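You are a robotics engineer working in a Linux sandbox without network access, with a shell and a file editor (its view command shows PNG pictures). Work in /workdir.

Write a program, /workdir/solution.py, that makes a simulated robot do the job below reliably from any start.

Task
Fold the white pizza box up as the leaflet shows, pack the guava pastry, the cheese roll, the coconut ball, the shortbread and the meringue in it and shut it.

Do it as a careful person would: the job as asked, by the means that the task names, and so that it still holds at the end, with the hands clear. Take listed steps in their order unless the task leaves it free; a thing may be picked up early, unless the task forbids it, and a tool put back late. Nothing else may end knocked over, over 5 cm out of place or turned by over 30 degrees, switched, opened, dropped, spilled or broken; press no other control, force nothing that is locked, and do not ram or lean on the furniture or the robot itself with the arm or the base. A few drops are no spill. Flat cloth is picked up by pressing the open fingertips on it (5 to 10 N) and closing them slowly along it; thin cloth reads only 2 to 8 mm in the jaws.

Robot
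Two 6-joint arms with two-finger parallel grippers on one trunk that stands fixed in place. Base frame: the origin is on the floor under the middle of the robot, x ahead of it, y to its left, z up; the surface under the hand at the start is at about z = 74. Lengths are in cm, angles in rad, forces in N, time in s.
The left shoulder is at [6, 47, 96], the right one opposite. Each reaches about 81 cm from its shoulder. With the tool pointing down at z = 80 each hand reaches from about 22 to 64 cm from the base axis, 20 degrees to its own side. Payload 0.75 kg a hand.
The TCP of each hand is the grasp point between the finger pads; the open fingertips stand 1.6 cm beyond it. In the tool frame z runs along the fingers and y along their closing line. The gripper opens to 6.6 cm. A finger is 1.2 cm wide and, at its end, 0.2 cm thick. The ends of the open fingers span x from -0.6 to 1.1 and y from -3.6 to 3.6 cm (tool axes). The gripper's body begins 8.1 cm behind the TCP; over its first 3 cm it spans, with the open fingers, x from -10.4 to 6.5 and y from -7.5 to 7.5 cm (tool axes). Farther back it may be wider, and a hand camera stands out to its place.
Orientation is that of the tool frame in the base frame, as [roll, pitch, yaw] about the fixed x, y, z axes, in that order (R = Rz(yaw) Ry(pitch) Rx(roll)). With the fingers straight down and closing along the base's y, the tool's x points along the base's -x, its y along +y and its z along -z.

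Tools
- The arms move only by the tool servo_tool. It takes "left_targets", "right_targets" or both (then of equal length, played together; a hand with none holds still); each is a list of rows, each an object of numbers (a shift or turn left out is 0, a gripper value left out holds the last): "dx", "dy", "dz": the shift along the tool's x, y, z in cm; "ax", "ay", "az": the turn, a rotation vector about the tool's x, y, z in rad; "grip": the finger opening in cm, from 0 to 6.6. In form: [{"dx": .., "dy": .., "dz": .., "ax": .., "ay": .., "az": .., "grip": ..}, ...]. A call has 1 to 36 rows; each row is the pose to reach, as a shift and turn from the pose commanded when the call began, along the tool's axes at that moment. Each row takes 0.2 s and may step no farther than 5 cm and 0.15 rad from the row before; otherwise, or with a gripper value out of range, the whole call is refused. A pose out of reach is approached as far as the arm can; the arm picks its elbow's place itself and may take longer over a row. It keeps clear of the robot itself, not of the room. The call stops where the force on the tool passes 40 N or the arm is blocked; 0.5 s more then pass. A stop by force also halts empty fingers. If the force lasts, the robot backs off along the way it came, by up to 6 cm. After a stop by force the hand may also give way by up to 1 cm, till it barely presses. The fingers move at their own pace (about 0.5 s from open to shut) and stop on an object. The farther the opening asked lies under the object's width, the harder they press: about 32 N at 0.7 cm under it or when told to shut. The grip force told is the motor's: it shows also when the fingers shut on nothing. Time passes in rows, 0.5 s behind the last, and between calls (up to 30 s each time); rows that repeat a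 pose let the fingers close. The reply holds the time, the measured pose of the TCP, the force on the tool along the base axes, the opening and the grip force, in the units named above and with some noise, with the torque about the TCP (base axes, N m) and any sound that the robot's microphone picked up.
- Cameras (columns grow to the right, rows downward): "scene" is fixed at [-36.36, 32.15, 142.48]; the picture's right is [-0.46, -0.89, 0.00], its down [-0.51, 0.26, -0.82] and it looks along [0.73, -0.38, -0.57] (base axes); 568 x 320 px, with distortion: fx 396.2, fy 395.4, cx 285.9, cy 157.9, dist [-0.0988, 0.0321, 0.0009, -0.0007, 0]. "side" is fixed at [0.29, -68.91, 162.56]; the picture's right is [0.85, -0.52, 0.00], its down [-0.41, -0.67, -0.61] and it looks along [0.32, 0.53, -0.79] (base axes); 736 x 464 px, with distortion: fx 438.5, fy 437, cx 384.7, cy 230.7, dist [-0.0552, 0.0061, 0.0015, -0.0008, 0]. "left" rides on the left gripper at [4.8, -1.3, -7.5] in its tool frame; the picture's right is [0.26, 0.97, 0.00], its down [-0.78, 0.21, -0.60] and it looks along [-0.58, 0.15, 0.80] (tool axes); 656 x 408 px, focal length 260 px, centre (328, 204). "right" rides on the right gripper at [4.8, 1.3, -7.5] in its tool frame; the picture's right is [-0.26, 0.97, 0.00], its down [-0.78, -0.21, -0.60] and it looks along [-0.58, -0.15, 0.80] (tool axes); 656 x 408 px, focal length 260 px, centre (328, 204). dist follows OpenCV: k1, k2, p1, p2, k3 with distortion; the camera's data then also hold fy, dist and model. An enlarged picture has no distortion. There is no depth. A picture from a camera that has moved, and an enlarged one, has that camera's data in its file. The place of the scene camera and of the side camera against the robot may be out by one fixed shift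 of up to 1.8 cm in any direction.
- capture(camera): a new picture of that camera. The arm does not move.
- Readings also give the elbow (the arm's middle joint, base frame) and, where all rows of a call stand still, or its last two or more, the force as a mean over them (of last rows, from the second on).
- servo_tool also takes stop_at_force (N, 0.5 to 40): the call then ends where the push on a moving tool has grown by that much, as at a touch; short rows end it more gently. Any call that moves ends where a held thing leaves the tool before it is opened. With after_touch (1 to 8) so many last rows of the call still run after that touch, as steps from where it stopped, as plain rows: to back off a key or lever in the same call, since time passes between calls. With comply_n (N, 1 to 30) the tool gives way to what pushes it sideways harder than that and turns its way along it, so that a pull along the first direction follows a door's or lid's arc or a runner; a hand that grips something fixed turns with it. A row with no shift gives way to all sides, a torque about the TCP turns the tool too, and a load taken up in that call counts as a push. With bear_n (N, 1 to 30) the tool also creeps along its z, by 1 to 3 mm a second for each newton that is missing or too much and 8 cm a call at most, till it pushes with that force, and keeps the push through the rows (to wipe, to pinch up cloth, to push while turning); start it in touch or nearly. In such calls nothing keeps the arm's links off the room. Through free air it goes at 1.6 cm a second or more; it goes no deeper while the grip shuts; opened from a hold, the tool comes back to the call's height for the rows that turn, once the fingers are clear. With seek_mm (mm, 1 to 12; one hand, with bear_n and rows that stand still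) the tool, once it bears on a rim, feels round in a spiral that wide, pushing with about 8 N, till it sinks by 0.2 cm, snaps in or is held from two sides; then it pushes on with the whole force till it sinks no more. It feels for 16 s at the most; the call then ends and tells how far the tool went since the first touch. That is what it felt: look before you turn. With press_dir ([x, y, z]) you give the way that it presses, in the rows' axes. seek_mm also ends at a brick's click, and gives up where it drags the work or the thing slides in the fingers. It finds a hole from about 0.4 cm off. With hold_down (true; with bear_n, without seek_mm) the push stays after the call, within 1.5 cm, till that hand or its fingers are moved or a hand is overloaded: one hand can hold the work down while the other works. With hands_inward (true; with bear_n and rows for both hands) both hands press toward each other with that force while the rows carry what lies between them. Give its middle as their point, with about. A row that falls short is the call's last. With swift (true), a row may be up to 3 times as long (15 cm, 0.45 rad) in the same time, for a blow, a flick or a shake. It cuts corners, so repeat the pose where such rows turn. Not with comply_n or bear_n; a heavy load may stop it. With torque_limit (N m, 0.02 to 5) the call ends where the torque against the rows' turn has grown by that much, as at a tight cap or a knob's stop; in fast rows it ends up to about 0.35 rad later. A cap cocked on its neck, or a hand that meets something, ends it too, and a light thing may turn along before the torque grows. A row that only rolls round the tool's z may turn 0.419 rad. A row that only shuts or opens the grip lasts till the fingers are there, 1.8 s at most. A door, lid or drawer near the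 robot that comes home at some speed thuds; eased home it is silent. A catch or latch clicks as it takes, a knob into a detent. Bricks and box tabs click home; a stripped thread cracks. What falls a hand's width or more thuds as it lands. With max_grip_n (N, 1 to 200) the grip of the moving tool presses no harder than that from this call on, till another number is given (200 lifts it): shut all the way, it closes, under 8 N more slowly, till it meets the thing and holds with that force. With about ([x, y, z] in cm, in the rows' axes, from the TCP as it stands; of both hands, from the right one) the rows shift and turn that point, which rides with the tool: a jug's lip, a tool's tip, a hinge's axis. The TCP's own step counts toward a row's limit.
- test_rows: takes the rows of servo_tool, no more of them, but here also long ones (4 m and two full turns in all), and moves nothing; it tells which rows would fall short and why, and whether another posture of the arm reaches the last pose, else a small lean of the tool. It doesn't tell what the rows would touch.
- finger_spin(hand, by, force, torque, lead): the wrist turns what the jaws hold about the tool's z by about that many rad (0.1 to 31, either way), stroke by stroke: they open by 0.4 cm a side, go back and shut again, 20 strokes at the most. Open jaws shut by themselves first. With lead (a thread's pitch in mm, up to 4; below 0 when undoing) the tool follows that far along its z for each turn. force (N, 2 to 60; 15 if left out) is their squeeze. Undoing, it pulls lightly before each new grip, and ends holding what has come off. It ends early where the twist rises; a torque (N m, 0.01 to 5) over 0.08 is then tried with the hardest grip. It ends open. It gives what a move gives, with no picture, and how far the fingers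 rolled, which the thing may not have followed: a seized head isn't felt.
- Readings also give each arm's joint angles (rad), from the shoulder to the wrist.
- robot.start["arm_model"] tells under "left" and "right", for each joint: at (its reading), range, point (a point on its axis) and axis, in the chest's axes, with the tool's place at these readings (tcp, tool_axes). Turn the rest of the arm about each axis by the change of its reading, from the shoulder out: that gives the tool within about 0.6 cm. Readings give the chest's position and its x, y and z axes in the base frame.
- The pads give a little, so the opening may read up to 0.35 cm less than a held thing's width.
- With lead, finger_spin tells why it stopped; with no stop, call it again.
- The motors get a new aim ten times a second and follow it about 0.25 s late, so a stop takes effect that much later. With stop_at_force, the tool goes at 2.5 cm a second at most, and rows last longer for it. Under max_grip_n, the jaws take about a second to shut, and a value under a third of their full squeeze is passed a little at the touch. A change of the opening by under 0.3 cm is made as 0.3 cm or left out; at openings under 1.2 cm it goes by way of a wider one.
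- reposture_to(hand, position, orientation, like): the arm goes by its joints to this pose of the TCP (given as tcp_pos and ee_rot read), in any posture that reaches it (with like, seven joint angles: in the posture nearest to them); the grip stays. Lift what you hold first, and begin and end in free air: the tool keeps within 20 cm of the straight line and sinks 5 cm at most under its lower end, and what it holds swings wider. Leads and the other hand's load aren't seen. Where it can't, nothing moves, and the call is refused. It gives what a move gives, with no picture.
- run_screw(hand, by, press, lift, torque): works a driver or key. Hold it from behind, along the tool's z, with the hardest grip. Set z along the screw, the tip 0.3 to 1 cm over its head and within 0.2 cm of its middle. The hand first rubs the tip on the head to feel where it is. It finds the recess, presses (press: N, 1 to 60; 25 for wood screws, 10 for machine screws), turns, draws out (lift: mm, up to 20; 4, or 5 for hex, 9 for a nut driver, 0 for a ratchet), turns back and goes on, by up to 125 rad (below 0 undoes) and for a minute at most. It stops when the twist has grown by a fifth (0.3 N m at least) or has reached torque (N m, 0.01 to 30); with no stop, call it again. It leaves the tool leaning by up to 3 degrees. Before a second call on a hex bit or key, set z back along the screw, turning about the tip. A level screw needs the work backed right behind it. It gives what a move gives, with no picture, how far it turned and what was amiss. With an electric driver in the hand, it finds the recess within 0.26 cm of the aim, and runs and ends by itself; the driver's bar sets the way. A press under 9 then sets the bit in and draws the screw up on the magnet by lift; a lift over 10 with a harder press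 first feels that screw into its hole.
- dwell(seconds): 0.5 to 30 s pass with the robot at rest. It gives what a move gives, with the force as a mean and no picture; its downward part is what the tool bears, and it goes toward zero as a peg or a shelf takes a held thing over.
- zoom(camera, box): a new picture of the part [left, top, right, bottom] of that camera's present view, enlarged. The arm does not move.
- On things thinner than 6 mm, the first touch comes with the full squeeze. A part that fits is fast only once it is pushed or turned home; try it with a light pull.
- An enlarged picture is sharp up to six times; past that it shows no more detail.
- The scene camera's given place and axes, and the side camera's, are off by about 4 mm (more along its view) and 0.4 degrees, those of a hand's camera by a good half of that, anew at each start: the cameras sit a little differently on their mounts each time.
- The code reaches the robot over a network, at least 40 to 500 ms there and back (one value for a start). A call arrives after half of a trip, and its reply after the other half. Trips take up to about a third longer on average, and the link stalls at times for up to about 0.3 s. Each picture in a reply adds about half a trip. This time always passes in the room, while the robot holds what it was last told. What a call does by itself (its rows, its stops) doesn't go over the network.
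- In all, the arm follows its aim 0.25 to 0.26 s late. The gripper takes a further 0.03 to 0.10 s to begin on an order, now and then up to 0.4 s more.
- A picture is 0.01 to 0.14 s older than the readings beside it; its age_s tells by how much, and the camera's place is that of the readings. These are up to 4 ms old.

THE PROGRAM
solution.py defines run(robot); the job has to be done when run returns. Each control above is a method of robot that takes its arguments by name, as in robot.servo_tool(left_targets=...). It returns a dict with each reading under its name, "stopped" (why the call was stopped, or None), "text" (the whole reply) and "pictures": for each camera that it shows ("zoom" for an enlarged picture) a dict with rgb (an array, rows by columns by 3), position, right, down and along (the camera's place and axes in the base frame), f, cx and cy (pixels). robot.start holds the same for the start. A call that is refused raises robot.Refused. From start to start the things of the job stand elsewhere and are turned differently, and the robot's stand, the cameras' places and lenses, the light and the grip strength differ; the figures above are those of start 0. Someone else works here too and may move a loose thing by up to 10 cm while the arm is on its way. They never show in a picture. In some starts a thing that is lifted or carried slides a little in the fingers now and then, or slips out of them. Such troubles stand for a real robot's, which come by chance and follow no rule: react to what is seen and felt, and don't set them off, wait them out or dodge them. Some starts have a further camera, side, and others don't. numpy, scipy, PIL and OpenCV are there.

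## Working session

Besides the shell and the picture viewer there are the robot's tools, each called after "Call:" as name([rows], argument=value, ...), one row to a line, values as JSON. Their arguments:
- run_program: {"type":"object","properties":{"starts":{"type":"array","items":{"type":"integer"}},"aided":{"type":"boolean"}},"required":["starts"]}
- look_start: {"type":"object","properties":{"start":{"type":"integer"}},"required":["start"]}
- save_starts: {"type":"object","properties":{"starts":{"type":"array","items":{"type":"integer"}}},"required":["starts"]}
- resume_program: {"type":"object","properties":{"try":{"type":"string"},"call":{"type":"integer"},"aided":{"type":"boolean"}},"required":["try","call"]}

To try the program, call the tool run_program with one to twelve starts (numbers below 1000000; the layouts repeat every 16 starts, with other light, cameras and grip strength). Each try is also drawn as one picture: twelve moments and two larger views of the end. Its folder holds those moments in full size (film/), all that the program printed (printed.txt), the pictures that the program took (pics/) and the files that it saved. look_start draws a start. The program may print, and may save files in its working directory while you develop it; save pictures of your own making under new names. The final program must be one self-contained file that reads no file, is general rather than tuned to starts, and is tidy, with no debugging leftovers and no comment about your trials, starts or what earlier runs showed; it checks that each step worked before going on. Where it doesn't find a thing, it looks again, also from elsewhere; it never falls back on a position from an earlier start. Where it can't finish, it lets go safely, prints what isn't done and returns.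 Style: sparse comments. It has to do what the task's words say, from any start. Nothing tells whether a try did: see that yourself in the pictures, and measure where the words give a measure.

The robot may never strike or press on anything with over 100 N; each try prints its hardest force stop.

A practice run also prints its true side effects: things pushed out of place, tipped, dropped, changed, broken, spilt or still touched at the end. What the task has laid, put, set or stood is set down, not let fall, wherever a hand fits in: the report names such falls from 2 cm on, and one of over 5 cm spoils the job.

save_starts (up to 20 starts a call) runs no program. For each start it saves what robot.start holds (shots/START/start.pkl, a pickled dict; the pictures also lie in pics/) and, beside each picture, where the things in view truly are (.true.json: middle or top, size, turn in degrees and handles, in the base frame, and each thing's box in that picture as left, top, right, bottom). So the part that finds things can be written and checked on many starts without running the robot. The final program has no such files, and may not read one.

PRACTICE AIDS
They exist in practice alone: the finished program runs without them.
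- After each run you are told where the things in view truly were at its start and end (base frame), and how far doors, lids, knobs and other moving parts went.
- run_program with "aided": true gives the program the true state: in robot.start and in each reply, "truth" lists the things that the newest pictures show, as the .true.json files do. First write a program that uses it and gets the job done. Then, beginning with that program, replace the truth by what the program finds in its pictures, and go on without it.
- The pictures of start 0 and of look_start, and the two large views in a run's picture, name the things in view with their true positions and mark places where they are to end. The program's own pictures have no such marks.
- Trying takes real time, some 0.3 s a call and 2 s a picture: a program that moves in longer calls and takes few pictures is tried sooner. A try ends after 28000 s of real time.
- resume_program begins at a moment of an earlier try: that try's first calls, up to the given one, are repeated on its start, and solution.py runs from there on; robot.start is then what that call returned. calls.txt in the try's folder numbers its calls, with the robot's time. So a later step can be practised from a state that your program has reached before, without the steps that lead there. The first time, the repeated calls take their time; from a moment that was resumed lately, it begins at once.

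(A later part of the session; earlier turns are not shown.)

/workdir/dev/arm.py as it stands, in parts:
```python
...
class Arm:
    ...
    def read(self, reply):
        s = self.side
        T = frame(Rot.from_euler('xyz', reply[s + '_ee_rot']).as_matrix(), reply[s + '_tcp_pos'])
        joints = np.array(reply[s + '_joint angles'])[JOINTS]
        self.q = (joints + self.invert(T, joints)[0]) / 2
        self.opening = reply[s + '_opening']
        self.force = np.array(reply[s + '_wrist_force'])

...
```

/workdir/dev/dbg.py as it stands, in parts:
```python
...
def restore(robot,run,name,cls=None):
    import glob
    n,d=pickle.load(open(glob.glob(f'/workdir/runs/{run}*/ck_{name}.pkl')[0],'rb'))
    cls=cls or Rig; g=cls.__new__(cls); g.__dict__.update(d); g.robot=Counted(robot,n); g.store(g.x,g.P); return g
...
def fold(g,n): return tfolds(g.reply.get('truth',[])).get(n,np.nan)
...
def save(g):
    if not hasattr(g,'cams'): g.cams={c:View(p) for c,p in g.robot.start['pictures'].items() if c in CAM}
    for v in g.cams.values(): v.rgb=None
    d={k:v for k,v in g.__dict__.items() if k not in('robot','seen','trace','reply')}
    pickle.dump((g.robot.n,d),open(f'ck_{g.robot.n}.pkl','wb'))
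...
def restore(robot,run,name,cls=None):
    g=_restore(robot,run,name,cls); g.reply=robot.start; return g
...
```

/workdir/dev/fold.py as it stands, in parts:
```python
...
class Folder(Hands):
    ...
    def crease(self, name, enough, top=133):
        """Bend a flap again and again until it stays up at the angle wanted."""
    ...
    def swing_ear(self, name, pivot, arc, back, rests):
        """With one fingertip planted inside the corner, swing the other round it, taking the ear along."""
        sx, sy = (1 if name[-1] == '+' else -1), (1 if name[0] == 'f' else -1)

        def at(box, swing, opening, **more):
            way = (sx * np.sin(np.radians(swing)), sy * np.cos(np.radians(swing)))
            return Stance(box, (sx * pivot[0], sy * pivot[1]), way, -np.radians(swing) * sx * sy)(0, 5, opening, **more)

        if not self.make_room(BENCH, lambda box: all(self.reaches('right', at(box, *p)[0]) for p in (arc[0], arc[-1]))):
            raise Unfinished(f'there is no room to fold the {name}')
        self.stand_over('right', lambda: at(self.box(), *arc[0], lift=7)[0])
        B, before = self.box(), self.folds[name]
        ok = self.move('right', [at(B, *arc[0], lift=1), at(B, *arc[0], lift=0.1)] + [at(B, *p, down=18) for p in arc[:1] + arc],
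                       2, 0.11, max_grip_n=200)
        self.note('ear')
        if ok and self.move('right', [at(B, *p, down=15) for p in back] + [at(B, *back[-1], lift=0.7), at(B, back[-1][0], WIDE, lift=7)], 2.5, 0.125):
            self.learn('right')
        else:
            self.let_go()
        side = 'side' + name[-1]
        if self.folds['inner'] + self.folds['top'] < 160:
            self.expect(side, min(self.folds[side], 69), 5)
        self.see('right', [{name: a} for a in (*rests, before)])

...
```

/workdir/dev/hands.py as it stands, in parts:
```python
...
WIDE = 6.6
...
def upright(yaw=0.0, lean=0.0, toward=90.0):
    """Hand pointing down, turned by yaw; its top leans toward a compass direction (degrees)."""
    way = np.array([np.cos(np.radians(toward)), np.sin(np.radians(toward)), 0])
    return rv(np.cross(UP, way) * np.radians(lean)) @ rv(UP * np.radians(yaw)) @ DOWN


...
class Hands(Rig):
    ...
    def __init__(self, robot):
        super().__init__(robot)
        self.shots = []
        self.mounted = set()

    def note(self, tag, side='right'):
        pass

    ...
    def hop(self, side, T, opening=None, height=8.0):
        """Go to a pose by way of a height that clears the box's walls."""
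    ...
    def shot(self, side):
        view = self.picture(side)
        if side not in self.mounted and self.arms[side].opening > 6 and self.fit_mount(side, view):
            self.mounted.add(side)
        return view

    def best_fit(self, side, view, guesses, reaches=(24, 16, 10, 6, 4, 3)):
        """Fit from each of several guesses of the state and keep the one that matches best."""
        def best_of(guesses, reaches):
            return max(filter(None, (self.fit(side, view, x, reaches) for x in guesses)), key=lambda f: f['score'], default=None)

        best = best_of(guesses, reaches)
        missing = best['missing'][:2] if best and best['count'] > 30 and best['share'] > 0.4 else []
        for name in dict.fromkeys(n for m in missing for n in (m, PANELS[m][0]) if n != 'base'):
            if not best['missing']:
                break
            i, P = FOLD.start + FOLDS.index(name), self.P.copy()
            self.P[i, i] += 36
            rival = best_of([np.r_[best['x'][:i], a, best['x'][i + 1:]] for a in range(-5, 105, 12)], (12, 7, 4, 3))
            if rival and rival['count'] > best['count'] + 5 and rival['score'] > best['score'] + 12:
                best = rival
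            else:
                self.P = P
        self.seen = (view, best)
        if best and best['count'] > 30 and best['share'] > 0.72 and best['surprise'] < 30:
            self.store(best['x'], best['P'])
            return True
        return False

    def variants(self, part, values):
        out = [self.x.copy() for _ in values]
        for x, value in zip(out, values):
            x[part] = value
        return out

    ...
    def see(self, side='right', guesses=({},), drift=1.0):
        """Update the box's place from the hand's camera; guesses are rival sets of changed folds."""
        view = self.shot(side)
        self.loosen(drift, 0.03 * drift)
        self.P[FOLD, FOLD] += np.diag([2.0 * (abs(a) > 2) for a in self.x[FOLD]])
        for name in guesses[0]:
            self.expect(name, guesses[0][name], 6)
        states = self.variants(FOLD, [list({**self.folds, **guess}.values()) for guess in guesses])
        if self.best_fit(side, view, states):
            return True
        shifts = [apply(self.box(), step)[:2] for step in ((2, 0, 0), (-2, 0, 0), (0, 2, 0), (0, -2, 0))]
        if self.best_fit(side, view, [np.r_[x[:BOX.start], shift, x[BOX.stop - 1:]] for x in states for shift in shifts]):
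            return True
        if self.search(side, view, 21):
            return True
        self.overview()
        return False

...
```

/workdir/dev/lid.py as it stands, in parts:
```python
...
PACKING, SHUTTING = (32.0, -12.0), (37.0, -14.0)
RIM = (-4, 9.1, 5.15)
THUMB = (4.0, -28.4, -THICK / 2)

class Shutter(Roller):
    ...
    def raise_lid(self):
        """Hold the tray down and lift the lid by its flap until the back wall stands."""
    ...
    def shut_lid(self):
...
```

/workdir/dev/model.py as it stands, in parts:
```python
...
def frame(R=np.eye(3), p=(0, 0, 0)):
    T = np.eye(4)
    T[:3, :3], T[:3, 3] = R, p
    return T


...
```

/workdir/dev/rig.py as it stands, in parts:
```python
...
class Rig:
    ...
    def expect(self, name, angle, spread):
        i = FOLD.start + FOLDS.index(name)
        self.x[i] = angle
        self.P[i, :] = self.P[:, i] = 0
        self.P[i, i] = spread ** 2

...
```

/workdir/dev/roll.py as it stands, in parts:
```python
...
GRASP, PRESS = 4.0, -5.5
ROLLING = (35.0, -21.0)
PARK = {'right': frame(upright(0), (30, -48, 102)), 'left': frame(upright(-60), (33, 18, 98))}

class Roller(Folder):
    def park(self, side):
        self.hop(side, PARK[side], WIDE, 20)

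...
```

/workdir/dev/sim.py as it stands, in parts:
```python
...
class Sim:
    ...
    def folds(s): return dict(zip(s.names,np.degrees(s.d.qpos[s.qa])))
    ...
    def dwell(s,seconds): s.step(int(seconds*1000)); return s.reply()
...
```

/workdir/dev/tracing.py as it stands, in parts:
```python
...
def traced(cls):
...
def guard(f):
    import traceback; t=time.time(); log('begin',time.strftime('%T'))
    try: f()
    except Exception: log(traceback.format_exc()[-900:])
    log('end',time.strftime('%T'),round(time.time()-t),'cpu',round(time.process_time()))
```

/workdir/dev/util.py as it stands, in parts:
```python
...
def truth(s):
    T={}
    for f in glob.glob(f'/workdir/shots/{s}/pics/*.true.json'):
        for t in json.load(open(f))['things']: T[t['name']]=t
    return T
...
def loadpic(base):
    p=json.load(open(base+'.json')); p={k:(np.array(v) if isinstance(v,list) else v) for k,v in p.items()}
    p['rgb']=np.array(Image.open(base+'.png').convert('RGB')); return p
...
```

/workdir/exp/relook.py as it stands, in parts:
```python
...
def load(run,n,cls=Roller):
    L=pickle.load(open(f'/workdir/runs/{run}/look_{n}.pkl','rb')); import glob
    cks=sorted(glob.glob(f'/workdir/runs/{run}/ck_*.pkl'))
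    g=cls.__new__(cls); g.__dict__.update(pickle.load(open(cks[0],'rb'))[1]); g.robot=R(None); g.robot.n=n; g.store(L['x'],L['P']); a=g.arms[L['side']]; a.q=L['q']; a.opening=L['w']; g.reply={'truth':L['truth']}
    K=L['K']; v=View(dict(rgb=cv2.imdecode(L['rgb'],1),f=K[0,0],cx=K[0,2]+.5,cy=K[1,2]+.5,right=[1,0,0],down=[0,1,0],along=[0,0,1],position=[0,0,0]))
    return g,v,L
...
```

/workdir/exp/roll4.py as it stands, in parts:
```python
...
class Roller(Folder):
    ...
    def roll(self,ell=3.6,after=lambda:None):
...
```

```bash
cd /workdir; sed -i 's/RIM = (-4, 9.1, 5.15)/RIM = (-0.5, 9.1, 5.15)/; s/THUMB = (4.0,/THUMB = (0.0,/' dev/lid.py; sed -n 48,68p runs/046_start3/log.txt | cut -c1-200; ls runs/046_start3/ck_3[45]*
```

```text
up        #326 t832 r (-0.1 -30.3 10.4) (-0.1 -36.9 10.4) e(-0.1 0.0 0.1) F(0 -0 -4) w6.59/0 box(40.8 -20.4 -5.0 0.1 0.0) flap=31 side-=89 top=82 inner=97 front=90 wing+=83 wing-=83 bear-=62
   NO r #328 n82 s0.09 u1 at(40.2 -24.7 -6.0) off(-0.6 -4.3 -1.0) top=89!82 inner=48!97 flap=38!31 fear+=89 side-=89 fear-=90 bear-=62 wing-=81
   ok r #328 n59 s0.98 u4 at(40.8 -21.1 -6.3) off(-0.0 -0.7 -1.3) top=89!82 inner=48!97 flap=31 fear+=89 side-=89 fear-=90 bear-=62 wing-=81
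sweep 2.7 133 #329 t843 r (-0.0 -29.8 0.3) (-0.1 -31.0 1.6) e(-0.1 0.3 -0.2) F(-6 -6 19) w1.78/0 box(40.8 -20.3 -5.0 0.0 0.0) flap=141 wing+=83 wing-=83 side-=89 top=82 inner=97 front=90
up        #330 t848 r (-0.0 -30.1 10.3) (-0.1 -36.7 10.3) e(-0.0 0.0 0.1) F(0 1 -4) w6.59/0 box(40.8 -19.8 -5.0 0.1 0.0) flap=72 side-=89 top=82 wing+=83 wing-=83 inner=97 front=90 bear-=62
   ok r #332 n93 s0.89 u0 at(40.8 -20.7 -6.4) off(0.0 -0.9 -1.4) front=89 top=89!82 inner=48!97 flap=75 fear+=89 side-=89 fear-=90 bear-=62 wing-=81
   ok r #334 n135 s0.84 u1 at(41.0 -20.8 -6.4) off(0.2 -1.0 -1.4) front=89 top=89!82 inner=48!97 side+=91 fear+=89 bear+=66 wing+=86 side-=89 fear-=90 bear-=62 wing-=81
ear       #335 t859 r (4.9 -7.7 0.2) (7.8 -7.6 0.5) e(0.3 -0.7 -0.1) F(1 -1 9) w2.92/0 box(41.0 -20.6 -5.0 0.0 0.0) bear+=154 side+=89 side-=89 bear-=62 inner=97 top=82 front=90 wing+=83
   NO r #337 n116 s0.48 u1 at(41.3 -21.4 -6.5) off(0.2 -1.0 -0.5) front=89 top=89!82 inner=48!97 side+=65!89 fear+=89 bear+=84 wing+=86!83 side-=89 fear-=90 bear-=62 wing-=81
   NO r #337 n115 s0.48 u1 at(41.3 -21.3 -6.5) off(0.2 -0.9 -0.5) front=89 top=89!82 inner=48!97 side+=65!89 fear+=89 bear+=84 wing+=86!83 side-=89 fear-=90 bear-=62 wing-=81
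   NO r #337 n61 s0.06 u1 at(58.9 -31.4 12.5) off(17.8 -11.0 18.5) front=89 top=89!82 inner=48!97 side+=69!89 fear+=88 bear+=84 wing+=86!83 side-=89 fear-=90 bear-=63 wing-=82
   ok r #339 n474 s0.96 u5 at(41.2 -21.4 -6.9) off(0.1 -1.0 -0.9) front=88 top=91!82 inner=49!97 flap=78 side+=89 fear+=89 bear+=86 wing+=84 side-=89 fear-=90 bear-=62 wing-=81
after     #339 t875 r (-10.5 -5.0 29.4) (-9.7 -11.5 29.4) e(0.2 -0.3 0.4) F(5 4 2) w6.56/0 box(41.1 -20.4 -6.0 0.0 0.0) side-=89 top=82 inner=97 front=90 bear-=62 side+=89 bear+=84 wing-=83
   ok r #341 n193 s0.78 u4 at(41.5 -20.5 -7.8) off(0.4 -0.1 -1.8) top=91!82 inner=49!97 fear+=89 fear-=90 bear-=57!62 wing-=85
ear       #342 t886 r (-5.1 -7.4 0.3) (-8.0 -7.3 0.5) e(-0.5 -0.4 -0.0) F(0 -0 17) w2.89/0 box(40.4 -21.1 -6.0 0.0 0.0) bear-=152 side-=90 bear+=84 inner=97 top=82 front=90 side+=89
   ok r #344 n181 s0.72 u2 at(41.1 -20.9 -7.8) off(0.4 -0.1 -1.8) top=91!82 inner=49!97 fear+=89 side-=68!90 fear-=90 bear-=82
after     #344 t892 r (-4.2 -6.6 7.2) (-8.0 -11.9 7.8) e(0.1 0.0 -0.1) F(0 -0 -4) w6.56/0 box(40.7 -20.8 -6.0 0.0 0.0) bear-=82 side-=90 bear+=84 top=82 wing-=83 inner=97 front=90
   ok r #346 n131 s0.98 u1 at(40.8 -21.3 -6.7) off(0.1 -0.5 -0.7) front=93!90 top=90!82 inner=48!97 fear+=89 side-=68!90 fear-=90
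shifted   #349 t910 r (7.8 -3.2 7.4) (14.4 -3.2 7.4) e(-0.1 -0.2 -0.4) F(0 0 -4) w6.56/0 box(32.0 -11.9 1.0 0.0 0.0) side+=90 bear+=84 side-=90 top=83 fear+=90 inner=96 front=90 bear-=82
   ok r #350 n133 s1.00 u0 at(32.2 -12.3 0.2) off(0.2 -0.4 -0.8) front=93!90 top=89!83 inner=47!96 fear+=89 bear+=86 side-=68!90 fear-=90
   ok r #352 n85 s0.85 u1 at(31.8 -12.7 0.4) off(-0.2 -0.8 -0.6) front=93!90 top=90!83 inner=47!96 flap=75 fear+=89 bear+=86 side-=68!90 fear-=90 bear-=82
runs/046_start3/ck_342.pkl
runs/046_start3/ck_344.pkl
runs/046_start3/ck_349.pkl
runs/046_start3/ck_354.pkl
runs/046_start3/ck_355.pkl
runs/046_start3/ck_356.pkl
runs/046_start3/ck_357.pkl
runs/046_start3/ck_358.pkl
runs/046_start3/ck_359.pkl
```

```bash
cd /workdir; python3 - <<'E'
s=open('dev/hands.py').read()
s=s.replace("""        self.mounted = set()
""","""        self.mounted = set()
        self.fixed = set()
""")
s=s.replace("for n in (m, PANELS[m][0]) if n != 'base'):","for n in (m, PANELS[m][0]) if n not in {'base', *self.fixed}):")
s=s.replace("np.diag([2.0 * (abs(a) > 2) for a in self.x[FOLD]])","np.diag([2.0 * (abs(a) > 2 and n not in self.fixed) for n, a in self.folds.items()])")
s=s.replace("""    def variants(self""","""    def fix(self, folds):
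        for name, angle in folds.items():
            self.expect(name, angle, 0.5)
        self.fixed |= set(folds)

    def variants(self""")
open('dev/hands.py','w').write(s)
s=open('dev/fold.py').read()
s=s.replace("if self.folds['inner'] + self.folds['top'] < 160:","if side not in self.fixed:")
open('dev/fold.py','w').write(s)
s=open('dev/roll.py').read()
s=s.replace("ROLLING = (35.0, -21.0)","ROLLING = (35.0, -21.0)\nLATCHED = {'front': 90, 'top': 85, 'inner': 95, 'side+': 89.5, 'side-': 89.5, 'fear+': 89.5, 'fear-': 89.5}")
open('dev/roll.py','w').write(s)
E
cat > solution.py <<'E'
import sys; sys.path[:0]=['/workdir/dev','/workdir/exp']
from tracing import *
from lid import *
def run(robot):
    g=restore(robot,'046_start3','344',traced(Shutter))
    def go():
        g.fixed=set(); g.fix(LATCHED)
        g.crease('flap',83)
        g.raise_lid()
        g.hop('right',g.box()@frame(upright(0),(0,-6,27)),WIDE,27); g.see(); g.note('seen')
        g.shut_lid()
        g.park('left'); g.hop('right',g.box()@frame(upright(0),(0,2,22)),WIDE,22); g.shot('right'); g.note('end')
        g.robot.dwell(seconds=10); g.shot('right')
    guard(go)
E
```

```text
(no output)
```

Call:
resume_program(try="046_start3", call=344, aided=true)

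```text
start 3: the program ran to its end; ended at 1042 s after 52 calls; force stops 0; side effects: none; picture: runs/047_start3/film.png
truly, at the start (base frame, cm): white pizza box middle [34.3, -25.3, 74.1], turned -166.0 degrees; guava pastry middle [36.3, 13.4, 75.4], turned -40.0 degrees; white pizza box inside top [34.3, -25.4, 74.3], turned -166.0 degrees; cheese roll middle [42.9, 8.1, 75.5], turned -40.0 degrees; coconut ball middle [42.4, 19.6, 75.8], turned -45.0 degrees; shortbread middle [50.5, 15.9, 75.3], turned -45.0 degrees; meringue middle [48.5, 25.8, 75.9], turned -43.0 degrees; white pizza box front wall middle [31.4, -13.5, 74.1], turned to -0.0 degrees (shut 90.0, open 0.0); white pizza box left front ear middle [44.5, -10.1, 74.1], turned to -0.0 degrees (shut 90.0, open 0.0); white pizza box wall top middle [30.7, -10.9, 74.1], turned to -0.0 degrees (shut 90.0, open 0.0); white pizza box left side middle [47.4, -22.0, 74.1], turned to 0.0 degrees (shut 90.0, open 0.0); white pizza box inner wall middle [30.1, -8.3, 74.1], turned to 0.0 degrees (shut 90.0, open 0.0); baking sheet middle [45.4, 16.7, 74.4], turned -44.0 degrees; white pizza box back wall middle [37.1, -37.0, 74.1], turned to -0.0 degrees (shut 90.0, open 0.0); white pizza box right front ear middle [18.2, -16.6, 74.1], turned to -0.0 degrees (shut 90.0, open 0.0); white pizza box left back ear middle [50.3, -33.7, 74.1], turned to 0.0 degrees (shut 90.0, open 0.0)
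truly, at the end (base frame, cm): white pizza box middle [32.3, -13.2, 74.1], turned -179.0 degrees; guava pastry middle [36.3, 13.4, 75.4], turned -40.0 degrees; white pizza box inside top [32.3, -13.4, 74.3], turned -179.0 degrees; cheese roll middle [42.9, 8.1, 75.5], turned -40.0 degrees; coconut ball middle [42.4, 19.6, 75.8], turned -45.0 degrees; shortbread middle [50.5, 15.9, 75.3], turned -45.0 degrees; meringue middle [48.5, 25.8, 75.9], turned -43.0 degrees; white pizza box lid middle [32.3, -13.7, 78.9], turned to 89.6 degrees (shut 90.0, open 0.0); white pizza box wall top middle [32.1, -3.9, 79.0], turned to 84.4 degrees (shut 90.0, open 0.0); white pizza box lid flap middle [32.1, -4.6, 77.0], turned to 90.7 degrees (shut 90.0, open 0.0); white pizza box inner wall middle [32.1, -4.2, 76.7], turned to 94.7 degrees (shut 90.0, open 0.0); white pizza box front wall middle [32.0, -3.5, 76.6], turned to 89.4 degrees (shut 90.0, open 0.0); white pizza box left lid wing middle [43.0, -13.1, 77.1], turned to 87.7 degrees (shut 90.0, open 0.0); white pizza box left side middle [43.5, -13.0, 76.6], turned to 89.1 degrees (shut 90.0, open 0.0); white pizza box right lid wing middle [21.5, -13.6, 77.1], turned to 87.7 degrees (shut 90.0, open 0.0); white pizza box right front ear middle [23.8, -4.1, 76.6], turned to 89.6 degrees (shut 90.0, open 0.0)
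truly, parts that move: white pizza box front wall turns from 90 (shut) to 0 (open) degrees: -0 at the start, -0 to 90.6 on the way, 89.4 at the end; white pizza box left front ear turns from 90 (shut) to 0 (open) degrees: -0 at the start, -0 to 89.6 on the way, 89.6 at the end; white pizza box wall top turns from 90 (shut) to 0 (open) degrees: -0 at the start, -0 to 84.4 on the way, 84.4 at the end; white pizza box left side turns from 90 (shut) to 0 (open) degrees: 0 at the start, 0 to 89.9 on the way, 89.1 at the end; white pizza box inner wall turns from 90 (shut) to 0 (open) degrees: 0 at the start, 0 to 97.2 on the way, 94.7 at the end; white pizza box back wall turns from 90 (shut) to 0 (open) degrees: -0 at the start, -0.3 to 80.3 on the way, 26 at the end; white pizza box right front ear turns from 90 (shut) to 0 (open) degrees: -0 at the start, -0 to 90.9 on the way, 89.6 at the end; white pizza box left back ear turns from 90 (shut) to 0 (open) degrees: 0 at the start, 0 to 154.3 on the way, 84.4 at the end
```

```bash
cd /workdir; cut -c1-230 runs/047_start3/log.txt
```

```text
begin 12:27:04
   ok r #346 n103 s0.92 u3 at(40.2 -21.6 -6.5) off(-0.5 -0.8 -0.5) flap=75
flatten 4.7 #347 t901 r (-0.1 -27.8 0.3) (-0.1 -28.9 1.4) e(-0.1 0.2 -0.1) F(-2 -5 19) w1.59/0 box(40.7 -20.9 -6.0 0.1 0.0) flap=161 wing-=83 wing+=83 fear-=90 side-=90 top=82 inner=97
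up        #348 t906 r (-0.2 -27.9 10.1) (-0.2 -34.5 10.1) e(-0.2 0.2 -0.2) F(-1 -1 -5) w6.56/0 box(40.7 -20.8 -6.0 0.1 0.0) flap=32 fear-=90 side-=90 wing-=83 wing+=83 top=82 inner=96 front=90
   ok r #350 n131 s0.90 u0 at(40.2 -21.6 -6.6) off(-0.5 -0.8 -0.6) flap=38!32 bear+=86
sweep 3.0 133 #351 t916 r (0.0 -29.3 0.3) (0.0 -30.6 1.9) e(0.0 0.5 -0.2) F(-6 -5 19) w2.08/0 box(40.7 -20.4 -6.0 0.1 0.0) flap=136 wing-=83 wing+=83 fear-=90 side-=90 top=82 inner=96
up        #352 t921 r (0.1 -29.7 10.3) (0.1 -36.3 10.3) e(0.1 0.0 0.0) F(-1 1 -5) w6.59/0 box(40.7 -20.2 -6.0 0.1 0.0) flap=63 fear-=90 side-=90 top=83 wing-=83 wing+=83 inner=96 front=90
   ok r #354 n103 s0.98 u1 at(40.1 -21.0 -6.5) off(-0.6 -0.8 -0.5) flap=66!63 bear+=86 bear-=82
flatten 4.7 #355 t928 r (-0.0 -27.9 0.3) (-0.0 -28.9 1.2) e(-0.0 0.2 -0.2) F(-2 -6 12) w1.35/0 box(40.8 -19.9 -6.0 0.0 0.0) flap=164 wing-=83 wing+=83 fear-=90 side-=90 top=83 inner=96
up        #356 t933 r (-0.1 -28.1 10.3) (-0.1 -34.7 10.3) e(-0.1 -0.1 0.0) F(-0 1 -4) w6.59/0 box(40.8 -19.9 -6.0 0.1 0.0) flap=83 fear-=90 side-=90 wing-=83 wing+=83 top=83 inner=96 front=90
   ok r #358 n91 s0.86 u1 at(40.2 -20.6 -6.5) off(-0.6 -0.7 -0.5) flap=79!83 bear+=86 bear-=82
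   ok r #360 n132 s0.98 u0 at(40.8 -20.7 -6.6) off(-0.0 -0.8 -0.6) bear+=86 bear-=82 wing-=85
shifted   #363 t948 r (8.0 -3.2 7.6) (14.6 -3.3 7.7) e(0.2 -0.3 -0.1) F(0 -1 -4) w6.59/0 box(32.3 -12.8 0.0 0.1 0.0) side+=90 bear+=84 side-=90 top=83 fear-=90 inner=96 fear+=90 front=90 bear-=82
   ok r #364 n130 s0.98 u0 at(32.4 -13.5 -0.8) off(0.1 -0.7 -0.8) bear+=86 bear-=82 wing-=85
   ok r #366 n67 s1.00 u2 at(32.2 -13.4 -0.8) off(-0.1 -0.6 -0.8) flap=82 bear+=86 bear-=82 wing-=85
anchor (0, 20, 90) #368 t960 l (-5.1 -0.8 0.3) (-5.1 -0.8 0.3) e(-0.1 0.2 -0.2) F(-1 4 28) w0.00/25 box(32.3 -12.9 0.0 0.0 0.0) side-=90 flap=83 inner=96 fear-=90 front=90 bear-=82 top=83 wing+=83
pinched   #369 t963 r (5.1 -32.7 1.7) (5.1 -32.9 1.7) e(0.1 -0.0 0.1) F(2 -2 5) w0.19/34 box(32.3 -12.9 0.0 0.0 0.0) flap=91 side-=90 inner=96 fear-=90 front=90 wing+=83 bear-=82 top=83
lifted    #370 t970 r (5.2 -8.1 24.1) (5.2 -8.2 24.2) e(0.2 -0.0 0.1) F(-7 -10 -3) w0.19/33 box(32.3 -12.9 0.0 0.0 0.0) flap=51 side-=89 inner=96 bear-=89 fear-=90 front=90 top=83 back=80 wing+=83
eased     #371 t974 r (5.3 -27.5 14.1) (5.3 -27.6 14.2) e(0.3 0.1 0.2) F(-1 0 4) w0.19/33 box(32.3 -12.9 0.0 0.0 0.0) flap=108 side-=89 wing+=83 inner=96 lid=4 fear-=90 front=90 bear-=83 top=83
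raised    #373 t979 r (5.4 -20.0 15.7) (5.3 -23.9 21.0) e(0.4 0.0 0.2) F(-4 -4 1) w6.56/0 box(32.3 -12.9 0.0 0.0 0.0) top=83 inner=96 front=90 fear-=90 side-=89 wing+=83 flap=83 side+=90
   ok r #375 n292 s0.92 u1 at(32.6 -13.6 -0.8) off(0.3 -0.7 -0.8) back=25 lid=4 flap=83 bear+=83 bear-=81 wing-=85
seen      #375 t982 r (-0.1 -2.7 27.2) (-0.1 -9.3 27.3) e(0.3 -0.2 0.2) F(6 4 2) w6.56/0 box(32.3 -12.9 0.0 0.0 0.0) top=83 inner=96 front=90 fear-=90 side-=89 side+=90 bear-=82 back=26 bear+=84
anchor (-90, 30, 90) #377 t990 l (-0.9 9.3 5.2) (-0.9 9.3 5.2) e(-0.4 0.2 -0.1) F(-4 7 19) w0.00/25 box(32.3 -13.0 0.0 0.0 0.0) top=83 inner=96 front=90 fear-=91 side+=90 side-=89 bear+=84 bear-=82 back=26
behind    #378 t995 r (0.0 -35.1 5.9) (0.0 -35.1 5.9) e(0.0 0.4 -0.0) F(-4 1 3) w0.00/26 box(32.3 -13.0 0.0 0.0 0.0) top=83 inner=96 front=90 flap=83 fear-=91 side+=90 side-=89 wing+=83
over      #379 t1002 r (0.3 -3.3 17.2) (0.3 -3.3 17.2) e(0.3 -0.4 0.1) F(-5 -5 0) w0.00/26 box(32.3 -13.0 0.0 0.0 0.0) top=83 inner=96 front=91 lid=28 flap=83 fear-=91 wing+=83 wing-=83 side+=90
wings 42  #380 t1004 r (0.3 -1.4 16.0) (0.3 -1.4 16.0) e(0.3 -0.3 0.2) F(-2 -4 0) w0.00/26 box(32.3 -13.0 0.0 0.0 0.0) top=83 inner=96 front=91 lid=37 flap=83 fear-=91 wing+=83 wing-=83 side+=90
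wings 52  #381 t1006 r (0.4 0.4 14.4) (0.4 0.4 14.4) e(0.4 -0.3 0.3) F(-6 -6 1) w0.00/26 box(32.3 -13.0 0.0 0.0 0.0) top=83 inner=96 front=91 lid=47 flap=83 fear-=91 wing+=85 wing-=85 side+=89
wings 63  #382 t1008 r (0.4 2.0 12.3) (0.4 2.0 12.3) e(0.4 -0.2 0.3) F(-3 -5 2) w0.00/26 box(32.3 -13.0 0.0 0.0 0.0) top=83 inner=96 front=91 lid=58 flap=83 fear-=91 wing+=87 wing-=87 side+=89
wings 70  #383 t1009 r (0.4 2.9 10.8) (0.4 2.9 10.8) e(0.4 -0.2 0.3) F(-3 -5 3) w0.00/26 box(32.3 -13.0 0.0 0.0 0.0) top=83 inner=96 front=91 flap=83 lid=65 fear-=91 wing+=87 wing-=87 side+=89
tucked    #384 t1011 l (-0.9 8.7 5.5) (-0.9 8.7 5.5) e(-0.4 0.5 -0.5) F(-6 9 1) w0.00/25 box(32.4 -13.0 0.0 0.0 0.0) top=83 flap=90 inner=96 front=89 lid=66 fear-=90 wing+=87 wing-=87 side+=89
lower 76  #385 t1013 r (1.0 3.2 10.0) (1.0 3.2 10.0) e(1.0 -0.3 0.9) F(-5 -14 9) w0.00/26 box(32.6 -12.9 0.0 0.0 0.0) top=84 flap=95 inner=96 front=89 lid=69 fear-=90 wing+=87 wing-=87 side+=89
lower 80  #386 t1014 r (1.4 3.3 9.1) (1.4 3.3 9.1) e(1.4 -0.5 1.0) F(-3 -12 10) w0.00/25 box(32.8 -12.9 0.0 0.0 0.0) flap=98 top=84 inner=95 front=89 lid=72 fear-=90 wing+=87 side+=89 wing-=87
lower 84  #387 t1016 r (1.0 3.7 7.6) (1.0 3.7 7.6) e(1.0 -0.3 0.5) F(-2 -5 3) w0.00/26 box(32.6 -13.1 0.0 0.0 0.0) flap=102 top=84 inner=95 front=89 lid=79 fear-=90 wing+=87 side+=89 wing-=87
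left off  #388 t1018 l (-0.5 16.0 9.7) (-0.5 16.0 9.7) e(0.0 -0.1 0.1) F(5 -8 -2) w0.00/25 box(32.5 -13.0 0.0 0.0 0.0) lid=79 flap=96 top=84 inner=95 front=89 wing+=87 side+=89 fear-=90 wing-=87
pressed   #389 t1020 r (0.1 3.5 5.2) (0.1 3.5 5.2) e(0.1 -0.6 -0.5) F(1 -0 3) w0.00/26 box(32.3 -13.2 1.0 0.0 0.0) lid=90 top=84 flap=91 inner=95 front=89 wing+=88 side+=89 fear-=90 wing-=88
eased     #390 t1022 r (0.3 3.9 8.7) (0.3 3.9 8.7) e(0.3 -0.2 -0.0) F(1 -0 -5) w0.00/26 box(32.3 -13.2 1.0 0.0 0.0) lid=90 top=84 flap=91 inner=95 front=89 wing+=88 side+=89 fear-=90 wing-=88
shut      #391 t1025 r (0.2 6.7 19.3) (0.3 0.9 16.1) e(0.3 -0.3 -0.0) F(0 0 -4) w6.56/0 box(32.3 -13.2 1.0 0.0 0.0) top=84 front=89 flap=91 inner=95 lid=90 fear-=90 wing+=88 side+=89 wing-=88
end       #394 t1030 r (0.4 5.1 22.2) (0.4 -1.4 22.2) e(0.4 -0.2 0.2) F(-4 -6 -2) w6.56/0 box(32.3 -13.2 1.0 0.0 0.0) lid=90 top=84 flap=91 inner=95 front=89 wing+=88 side+=89 wing-=88 fear-=90
end 12:30:01 177 cpu 5
```

View /workdir/runs/047_start3/film.png

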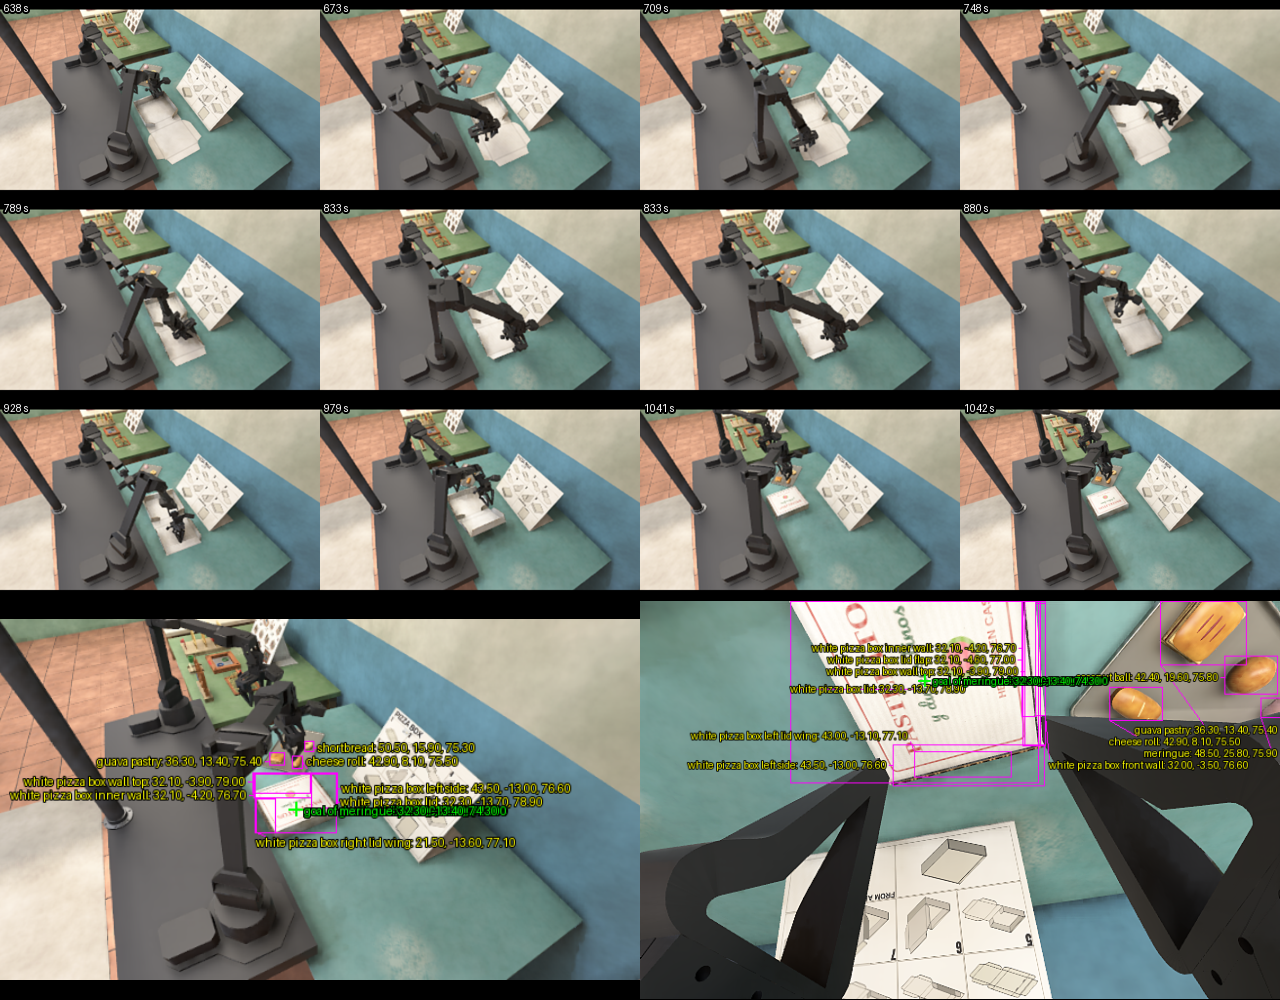

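```bash
cd /workdir
mkdir -p bak/dev_1232; cp dev/*.py bak/dev_1232/; ls runs/047_start3/pics | tail -5
```

```text
433_right.png
452_right.json
452_right.png
455_right.json
455_right.png
```

```bash
cd /workdir; ls shots; python3 - <<'E'
import sys; sys.path[:0]=['dev']
from util import *
names=set()
for s in range(16):
    T=truth(s); names|=set(n for n in T if 'pizza' not in n)
    print(s,' '.join(f"{n.split()[0][:3]}({T[n]['centre'][0]:.0f},{T[n]['centre'][1]:.0f})" for n in ('guava pastry','cheese roll','coconut ball','shortbread','meringue','baking sheet') if n in T), T['baking sheet']['yaw'], {n:T[n]['size'] for n in T if n in('guava pastry','cheese roll','coconut ball','shortbread','meringue')} if s in(0,5,9) else '')
print(names)
ims=[np.array(Image.open(glob.glob(f'shots/{s}/pics/*left.png')[0]).convert('RGB').resize((492,306))) for s in range(16)]
Image.fromarray(np.vstack([np.hstack(ims[i:i+4]) for i in range(0,16,4)])).save('v.png')
E
```

```text
0
1
10
11
12
13
14
15
2
3
4
5
6
7
8
9
0 gua(42,32) che(33,34) coc(39,24) sho(30,23) mer(37,15) bak(35,25) 163.0 {'guava pastry': [4.8, 4.8, 2.1], 'cheese roll': [2.9, 6.7, 2.2], 'coconut ball': [3.8, 3.8, 2.9], 'shortbread': [5.2, 5.2, 1.8], 'meringue': [4.2, 4.2, 3.0]}Traceback (most recent call last):
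  File "<stdin>", line 6, in <module>
KeyError: 'baking sheet'
```

```bash
cd /workdir; python3 - <<'E'
import sys; sys.path[:0]=['dev']
from util import *
names=set()
for s in range(16):
    T=truth(s); names|=set(n for n in T if 'pizza' not in n)
    print(s,' '.join(f"{n.split()[0][:3]}({T[n]['centre'][0]:.0f},{T[n]['centre'][1]:.0f},{T[n]['yaw']:.0f})" for n in ('guava pastry','cheese roll','coconut ball','shortbread','meringue','baking sheet') if n in T), set(tuple(T[n]['size']) for n in T if n in('guava pastry','cheese roll','coconut ball','shortbread','meringue')) if s in(5,9) else '')
print(names)
ims=[np.array(Image.open(glob.glob(f'shots/{s}/pics/*left.png')[0]).convert('RGB').resize((492,306))) for s in range(16)]
Image.fromarray(np.vstack([np.hstack(ims[i:i+4]) for i in range(0,16,4)])).save('v.png')
E
```

```text
0 gua(42,32,167) che(33,34,167) coc(39,24,162) sho(30,23,162) mer(37,15,164) bak(35,25,163) 
1 gua(64,12,73) che(66,21,73) coc(56,16,69) sho(56,24,68) mer(48,19,70) 
2 gua(50,5,72) che(52,13,72) coc(42,8,67) sho(42,17,67) mer(34,12,69) bak(43,12,67) 
3 gua(36,13,-40) che(43,8,-40) coc(42,20,-45) sho(50,16,-45) mer(48,26,-43) bak(45,17,-44) 
4 gua(42,24,-165) che(34,22,-165) coc(44,16,-170) sho(36,11,-171) mer(46,7,-168) bak(40,15,-170) 
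5 gua(42,21,-165) che(34,19,-165) coc(44,13,-170) sho(36,8,-170) mer(46,4,-168) bak(40,12,-169) {(4.2, 4.2, 3.0), (4.8, 4.8, 2.1), (2.9, 6.7, 2.2), (5.2, 5.2, 1.8), (3.8, 3.8, 2.9)}
6 gua(59,1,97) che(58,10,97) coc(50,1,92) sho(47,9,92) mer(41,1,94) 
7 gua(47,20,-130) che(42,13,-130) coc(53,14,-135) sho(50,6,-135) mer(60,8,-133) bak(50,11,-134) 
8 gua(44,32,164) che(35,34,164) coc(40,24,159) sho(32,24,159) mer(37,16,161) 
9 gua(38,17,-92) che(38,8,-92) coc(46,16,-97) sho(48,7,-97) mer(55,15,-95) bak(46,12,-96) {(4.2, 4.2, 3.0), (4.8, 4.8, 2.1), (2.9, 6.7, 2.2), (5.2, 5.2, 1.8), (3.8, 3.8, 2.9)}
10 gua(55,20,166) che(46,22,166) coc(52,12,161) sho(43,12,161) mer(49,4,163) 
11 gua(40,18,-109) che(38,10,-109) coc(48,15,-114) sho(48,6,-114) mer(56,11,-112) bak(47,11,-113) 
12 gua(49,27,-139) che(43,21,-139) coc(54,20,-144) sho(49,13,-144) mer(59,13,-142) 
13 gua(47,13,109) che(44,21,109) coc(38,11,104) sho(33,18,104) mer(30,9,106) bak(37,15,105) 
14 gua(58,-4,72) che(60,4,72) coc(50,-1,67) sho(50,8,67) mer(42,2,69) bak(51,3,68) 
15 gua(44,19,-54) che(49,12,-54) coc(52,24,-59) sho(59,18,-60) mer(59,28,-57) bak(54,20,-59) 
{'cage roof', 'baking sheet', 'cheese roll', 'shortbread', 'coconut ball', 'meringue', 'leaflet', 'guava pastry'}
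```

View /workdir/v.png

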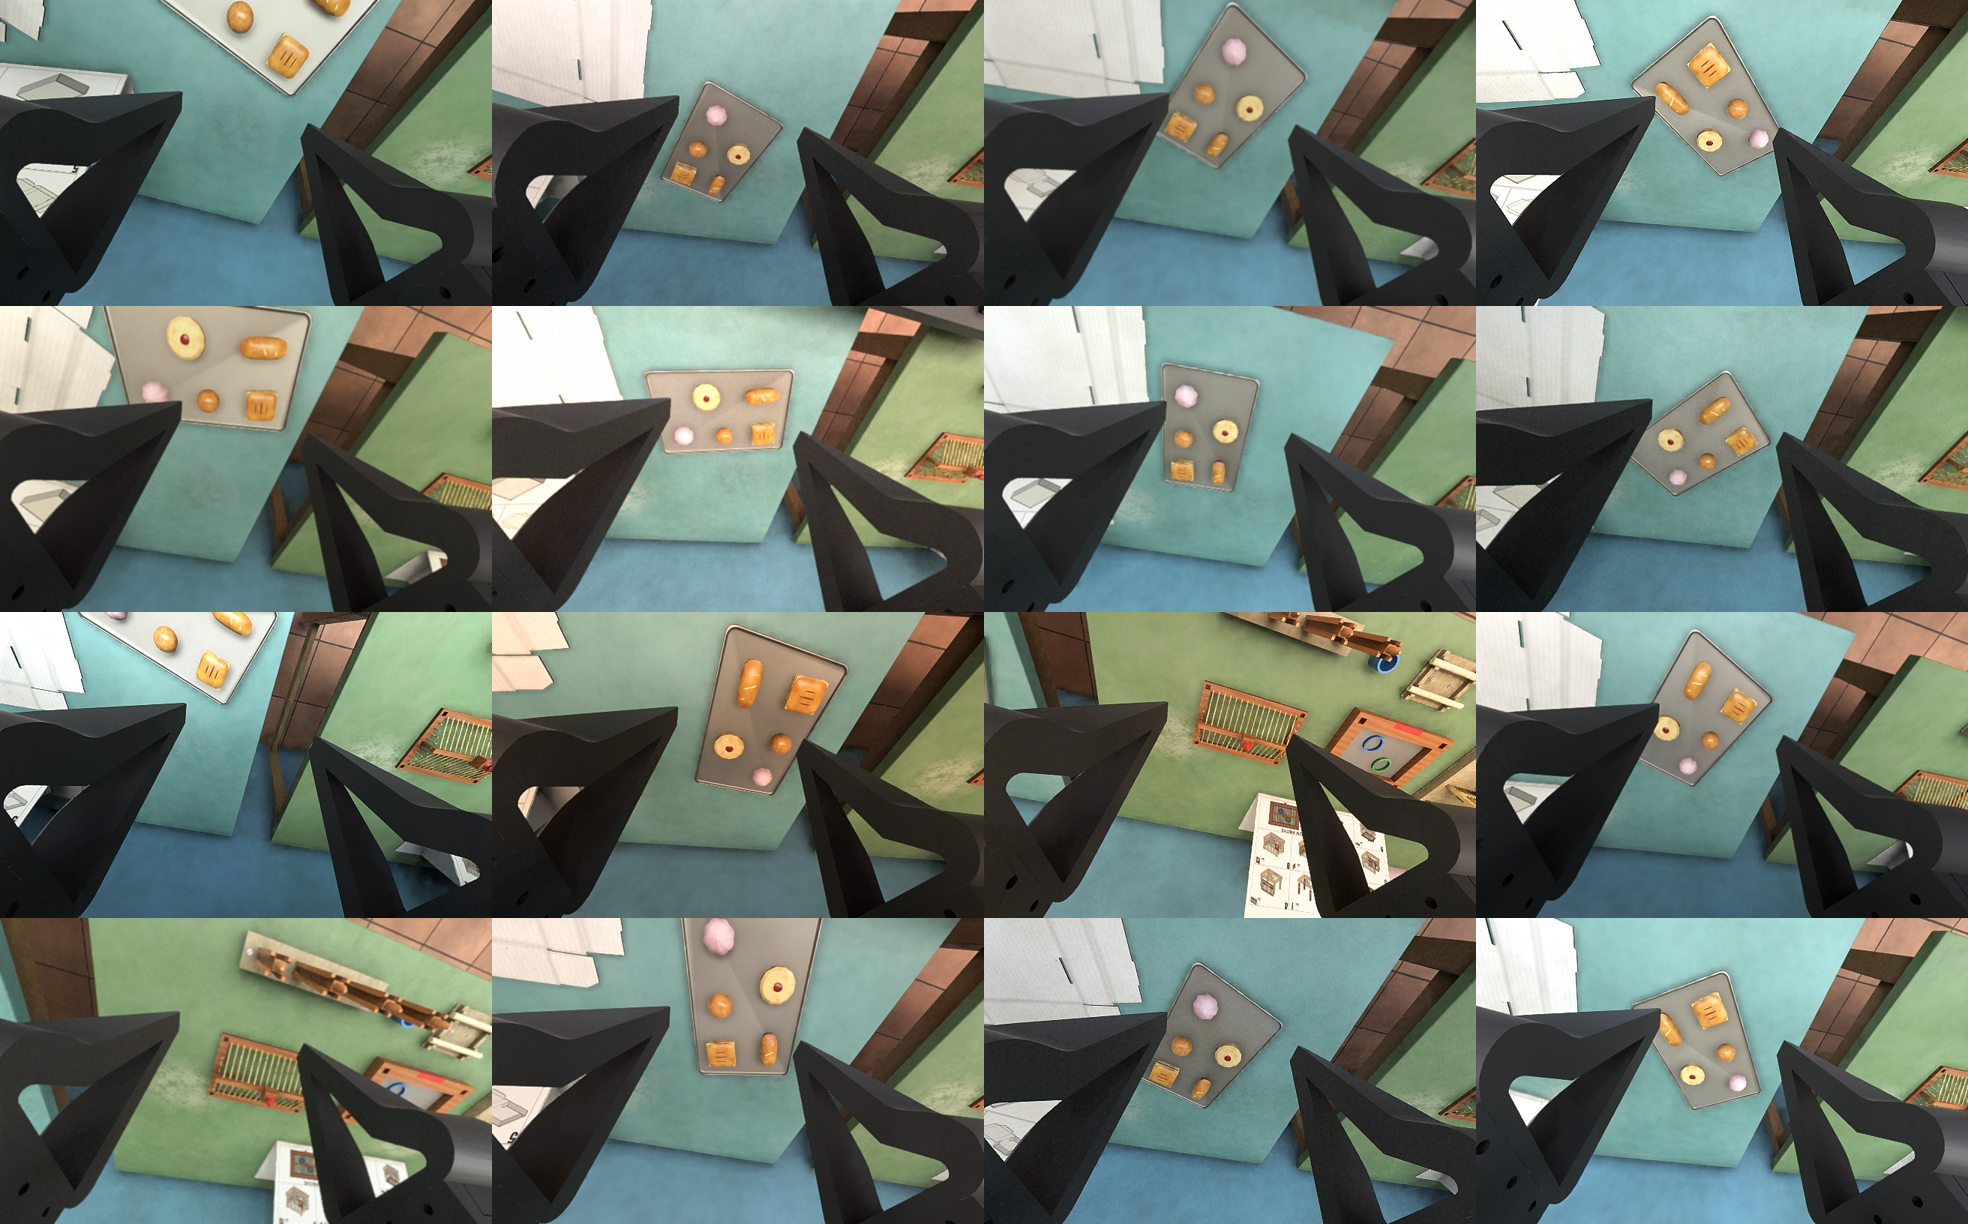

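```bash
cd /workdir; cat > exp/col.py <<'E'
import sys; sys.path[:0]=['dev']
from util import *
from scene import *
tiles=[]
for s in range(16):
    f=glob.glob(f'shots/{s}/pics/*left.png')[0][:-4]; pic=loadpic(f); T=json.load(open(f+'.true.json'))['things']
    rgb=pic['rgb'].astype(float); out=[]; row=[]
    for t in T:
        n=t['name']
        if n in('guava pastry','cheese roll','coconut ball','shortbread','meringue','baking sheet','white pizza box'):
            l,tp,r,b=[int(v) for v in t['box']]; cx,cy=(l+r)//2,(tp+b)//2; k=max(2,(r-l)//4)
            if n=='baking sheet': cx,cy=cx,cy; k=(r-l)//5
            p=rgb[max(0,cy-k):cy+k,max(0,cx-k):cx+k].reshape(-1,3)
            if len(p): m=np.median(p,0); out.append(f'{n[:3]} {m[0]:.0f} {np.log(m[0]/m[1]):.2f} {np.log(m[1]/m[2]):.2f}')
            if n not in('baking sheet','white pizza box') and s in(0,4,9,13,2,8):
                c=np.pad(pic['rgb'],((60,60),(60,60),(0,0)))[cy+15:cy+105,cx+15:cx+105]; row.append(cv2.resize(c,(225,225),interpolation=cv2.INTER_CUBIC))
    if row: tiles.append(np.hstack(row+[row[0]*0]*(5-len(row))))
    print(s,' | '.join(sorted(out)))
Image.fromarray(np.vstack(tiles)).save('v.png')
E
python3 exp/col.py
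```

```text
Traceback (most recent call last):
  File "/workdir/exp/col.py", line 11, in <module>
    l,tp,r,b=[int(v) for v in t['box']]; cx,cy=(l+r)//2,(tp+b)//2; k=max(2,(r-l)//4)
                              ~^^^^^^^
KeyError: 'box'
```

```bash
cd /workdir; python3 -c "
import json,glob
T=json.load(open(glob.glob('shots/4/pics/*left.png')[0][:-4]+'.true.json'))['things']
for t in T[:4]: print(t)"
```

```text
{'name': 'white pizza box', 'centre': [43.6, -21.5, 74.1], 'size': [22.3, 19.3, 0.3], 'yaw': 156.0, 'tilt': 0, 'foot_top_z': [74.0, 74.3], 'box': [0, 0, 51, 143]}
{'name': 'guava pastry', 'centre': [42.4, 24.2, 75.4], 'size': [4.8, 4.8, 2.1], 'yaw': -165.0, 'tilt': 0, 'foot_top_z': [74.4, 76.5], 'box': [328, 112, 370, 154]}
{'name': 'white pizza box inside', 'top': [43.5, -21.7, 74.3], 'size': [19.6, 15.6], 'yaw': 156.0}
{'name': 'cheese roll', 'centre': [34.3, 21.8, 75.5], 'size': [2.9, 6.7, 2.2], 'yaw': -165.0, 'tilt': 0, 'foot_top_z': [74.4, 76.6], 'box': [320, 40, 383, 72]}
```

```bash
cd /workdir; sed -i "s/        if n in('guava/        if 'box' in t and n in('guava/" exp/col.py; python3 exp/col.py
```

```text
0 bak 210 0.09 0.11 | che 174 0.27 0.70 | coc 224 0.31 0.58 | gua 220 0.29 0.63
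1 che 196 0.41 0.78 | coc 213 0.41 0.60 | gua 196 0.40 0.73 | mer 247 0.17 0.00 | sho 231 0.20 0.39 | whi 240 0.06 0.05
2 bak 141 0.02 0.10 | che 193 0.33 0.70 | coc 204 0.34 0.57 | gua 195 0.33 0.71 | mer 230 0.12 -0.01 | sho 225 0.11 0.38 | whi 214 0.01 0.04
3 bak 171 0.03 0.11 | che 237 0.30 0.64 | coc 235 0.32 0.59 | gua 251 0.28 0.61 | mer 249 0.14 -0.03 | sho 251 0.10 0.36 | whi 255 0.00 0.00
4 bak 183 0.09 0.16 | che 220 0.37 0.75 | coc 214 0.38 0.67 | gua 210 0.38 0.75 | mer 237 0.15 0.04 | sho 241 0.10 0.39 | whi 236 0.05 0.10
5 bak 204 0.13 0.14 | che 252 0.34 0.65 | coc 255 0.31 0.62 | gua 255 0.32 0.72 | mer 255 0.00 0.00 | sho 255 0.01 0.32 | whi 255 0.00 0.00
6 che 219 0.32 0.72 | coc 226 0.32 0.59 | gua 214 0.34 0.70 | mer 255 0.09 -0.03 | sho 247 0.11 0.37 | whi 241 -0.01 0.03
7 bak 147 0.03 0.10 | che 208 0.31 0.68 | coc 203 0.33 0.59 | gua 210 0.34 0.69 | mer 228 0.14 -0.02 | sho 228 0.10 0.36 | whi 206 -0.01 0.04
8 che 243 0.24 0.42 | coc 255 0.19 0.49 | gua 255 0.24 0.56 | mer 204 0.07 -0.01 | whi 245 -0.02 0.01
9 bak 143 0.19 0.25 | che 250 0.43 0.83 | coc 222 0.50 0.75 | gua 236 0.48 0.86 | mer 252 0.29 0.08 | sho 249 0.28 0.51
10 
11 bak 151 0.05 0.08 | che 228 0.30 0.65 | coc 212 0.35 0.62 | gua 220 0.36 0.67 | mer 238 0.14 -0.02 | sho 236 0.14 0.37 | whi 237 0.02 0.03
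12 
13 bak 162 0.09 0.11 | che 216 0.40 0.75 | coc 234 0.40 0.60 | gua 220 0.41 0.72 | mer 254 0.16 0.00 | sho 255 0.15 0.38 | whi 249 0.07 0.06
14 bak 119 0.02 0.10 | che 186 0.34 0.71 | coc 192 0.34 0.54 | gua 192 0.32 0.64 | mer 222 0.10 -0.04 | sho 215 0.12 0.37 | whi 206 -0.00 0.01
15 bak 166 0.03 0.11 | che 242 0.28 0.59 | coc 240 0.32 0.54 | gua 249 0.29 0.61 | mer 255 0.10 -0.04 | sho 255 0.07 0.35 | whi 246 -0.00 0.02
```

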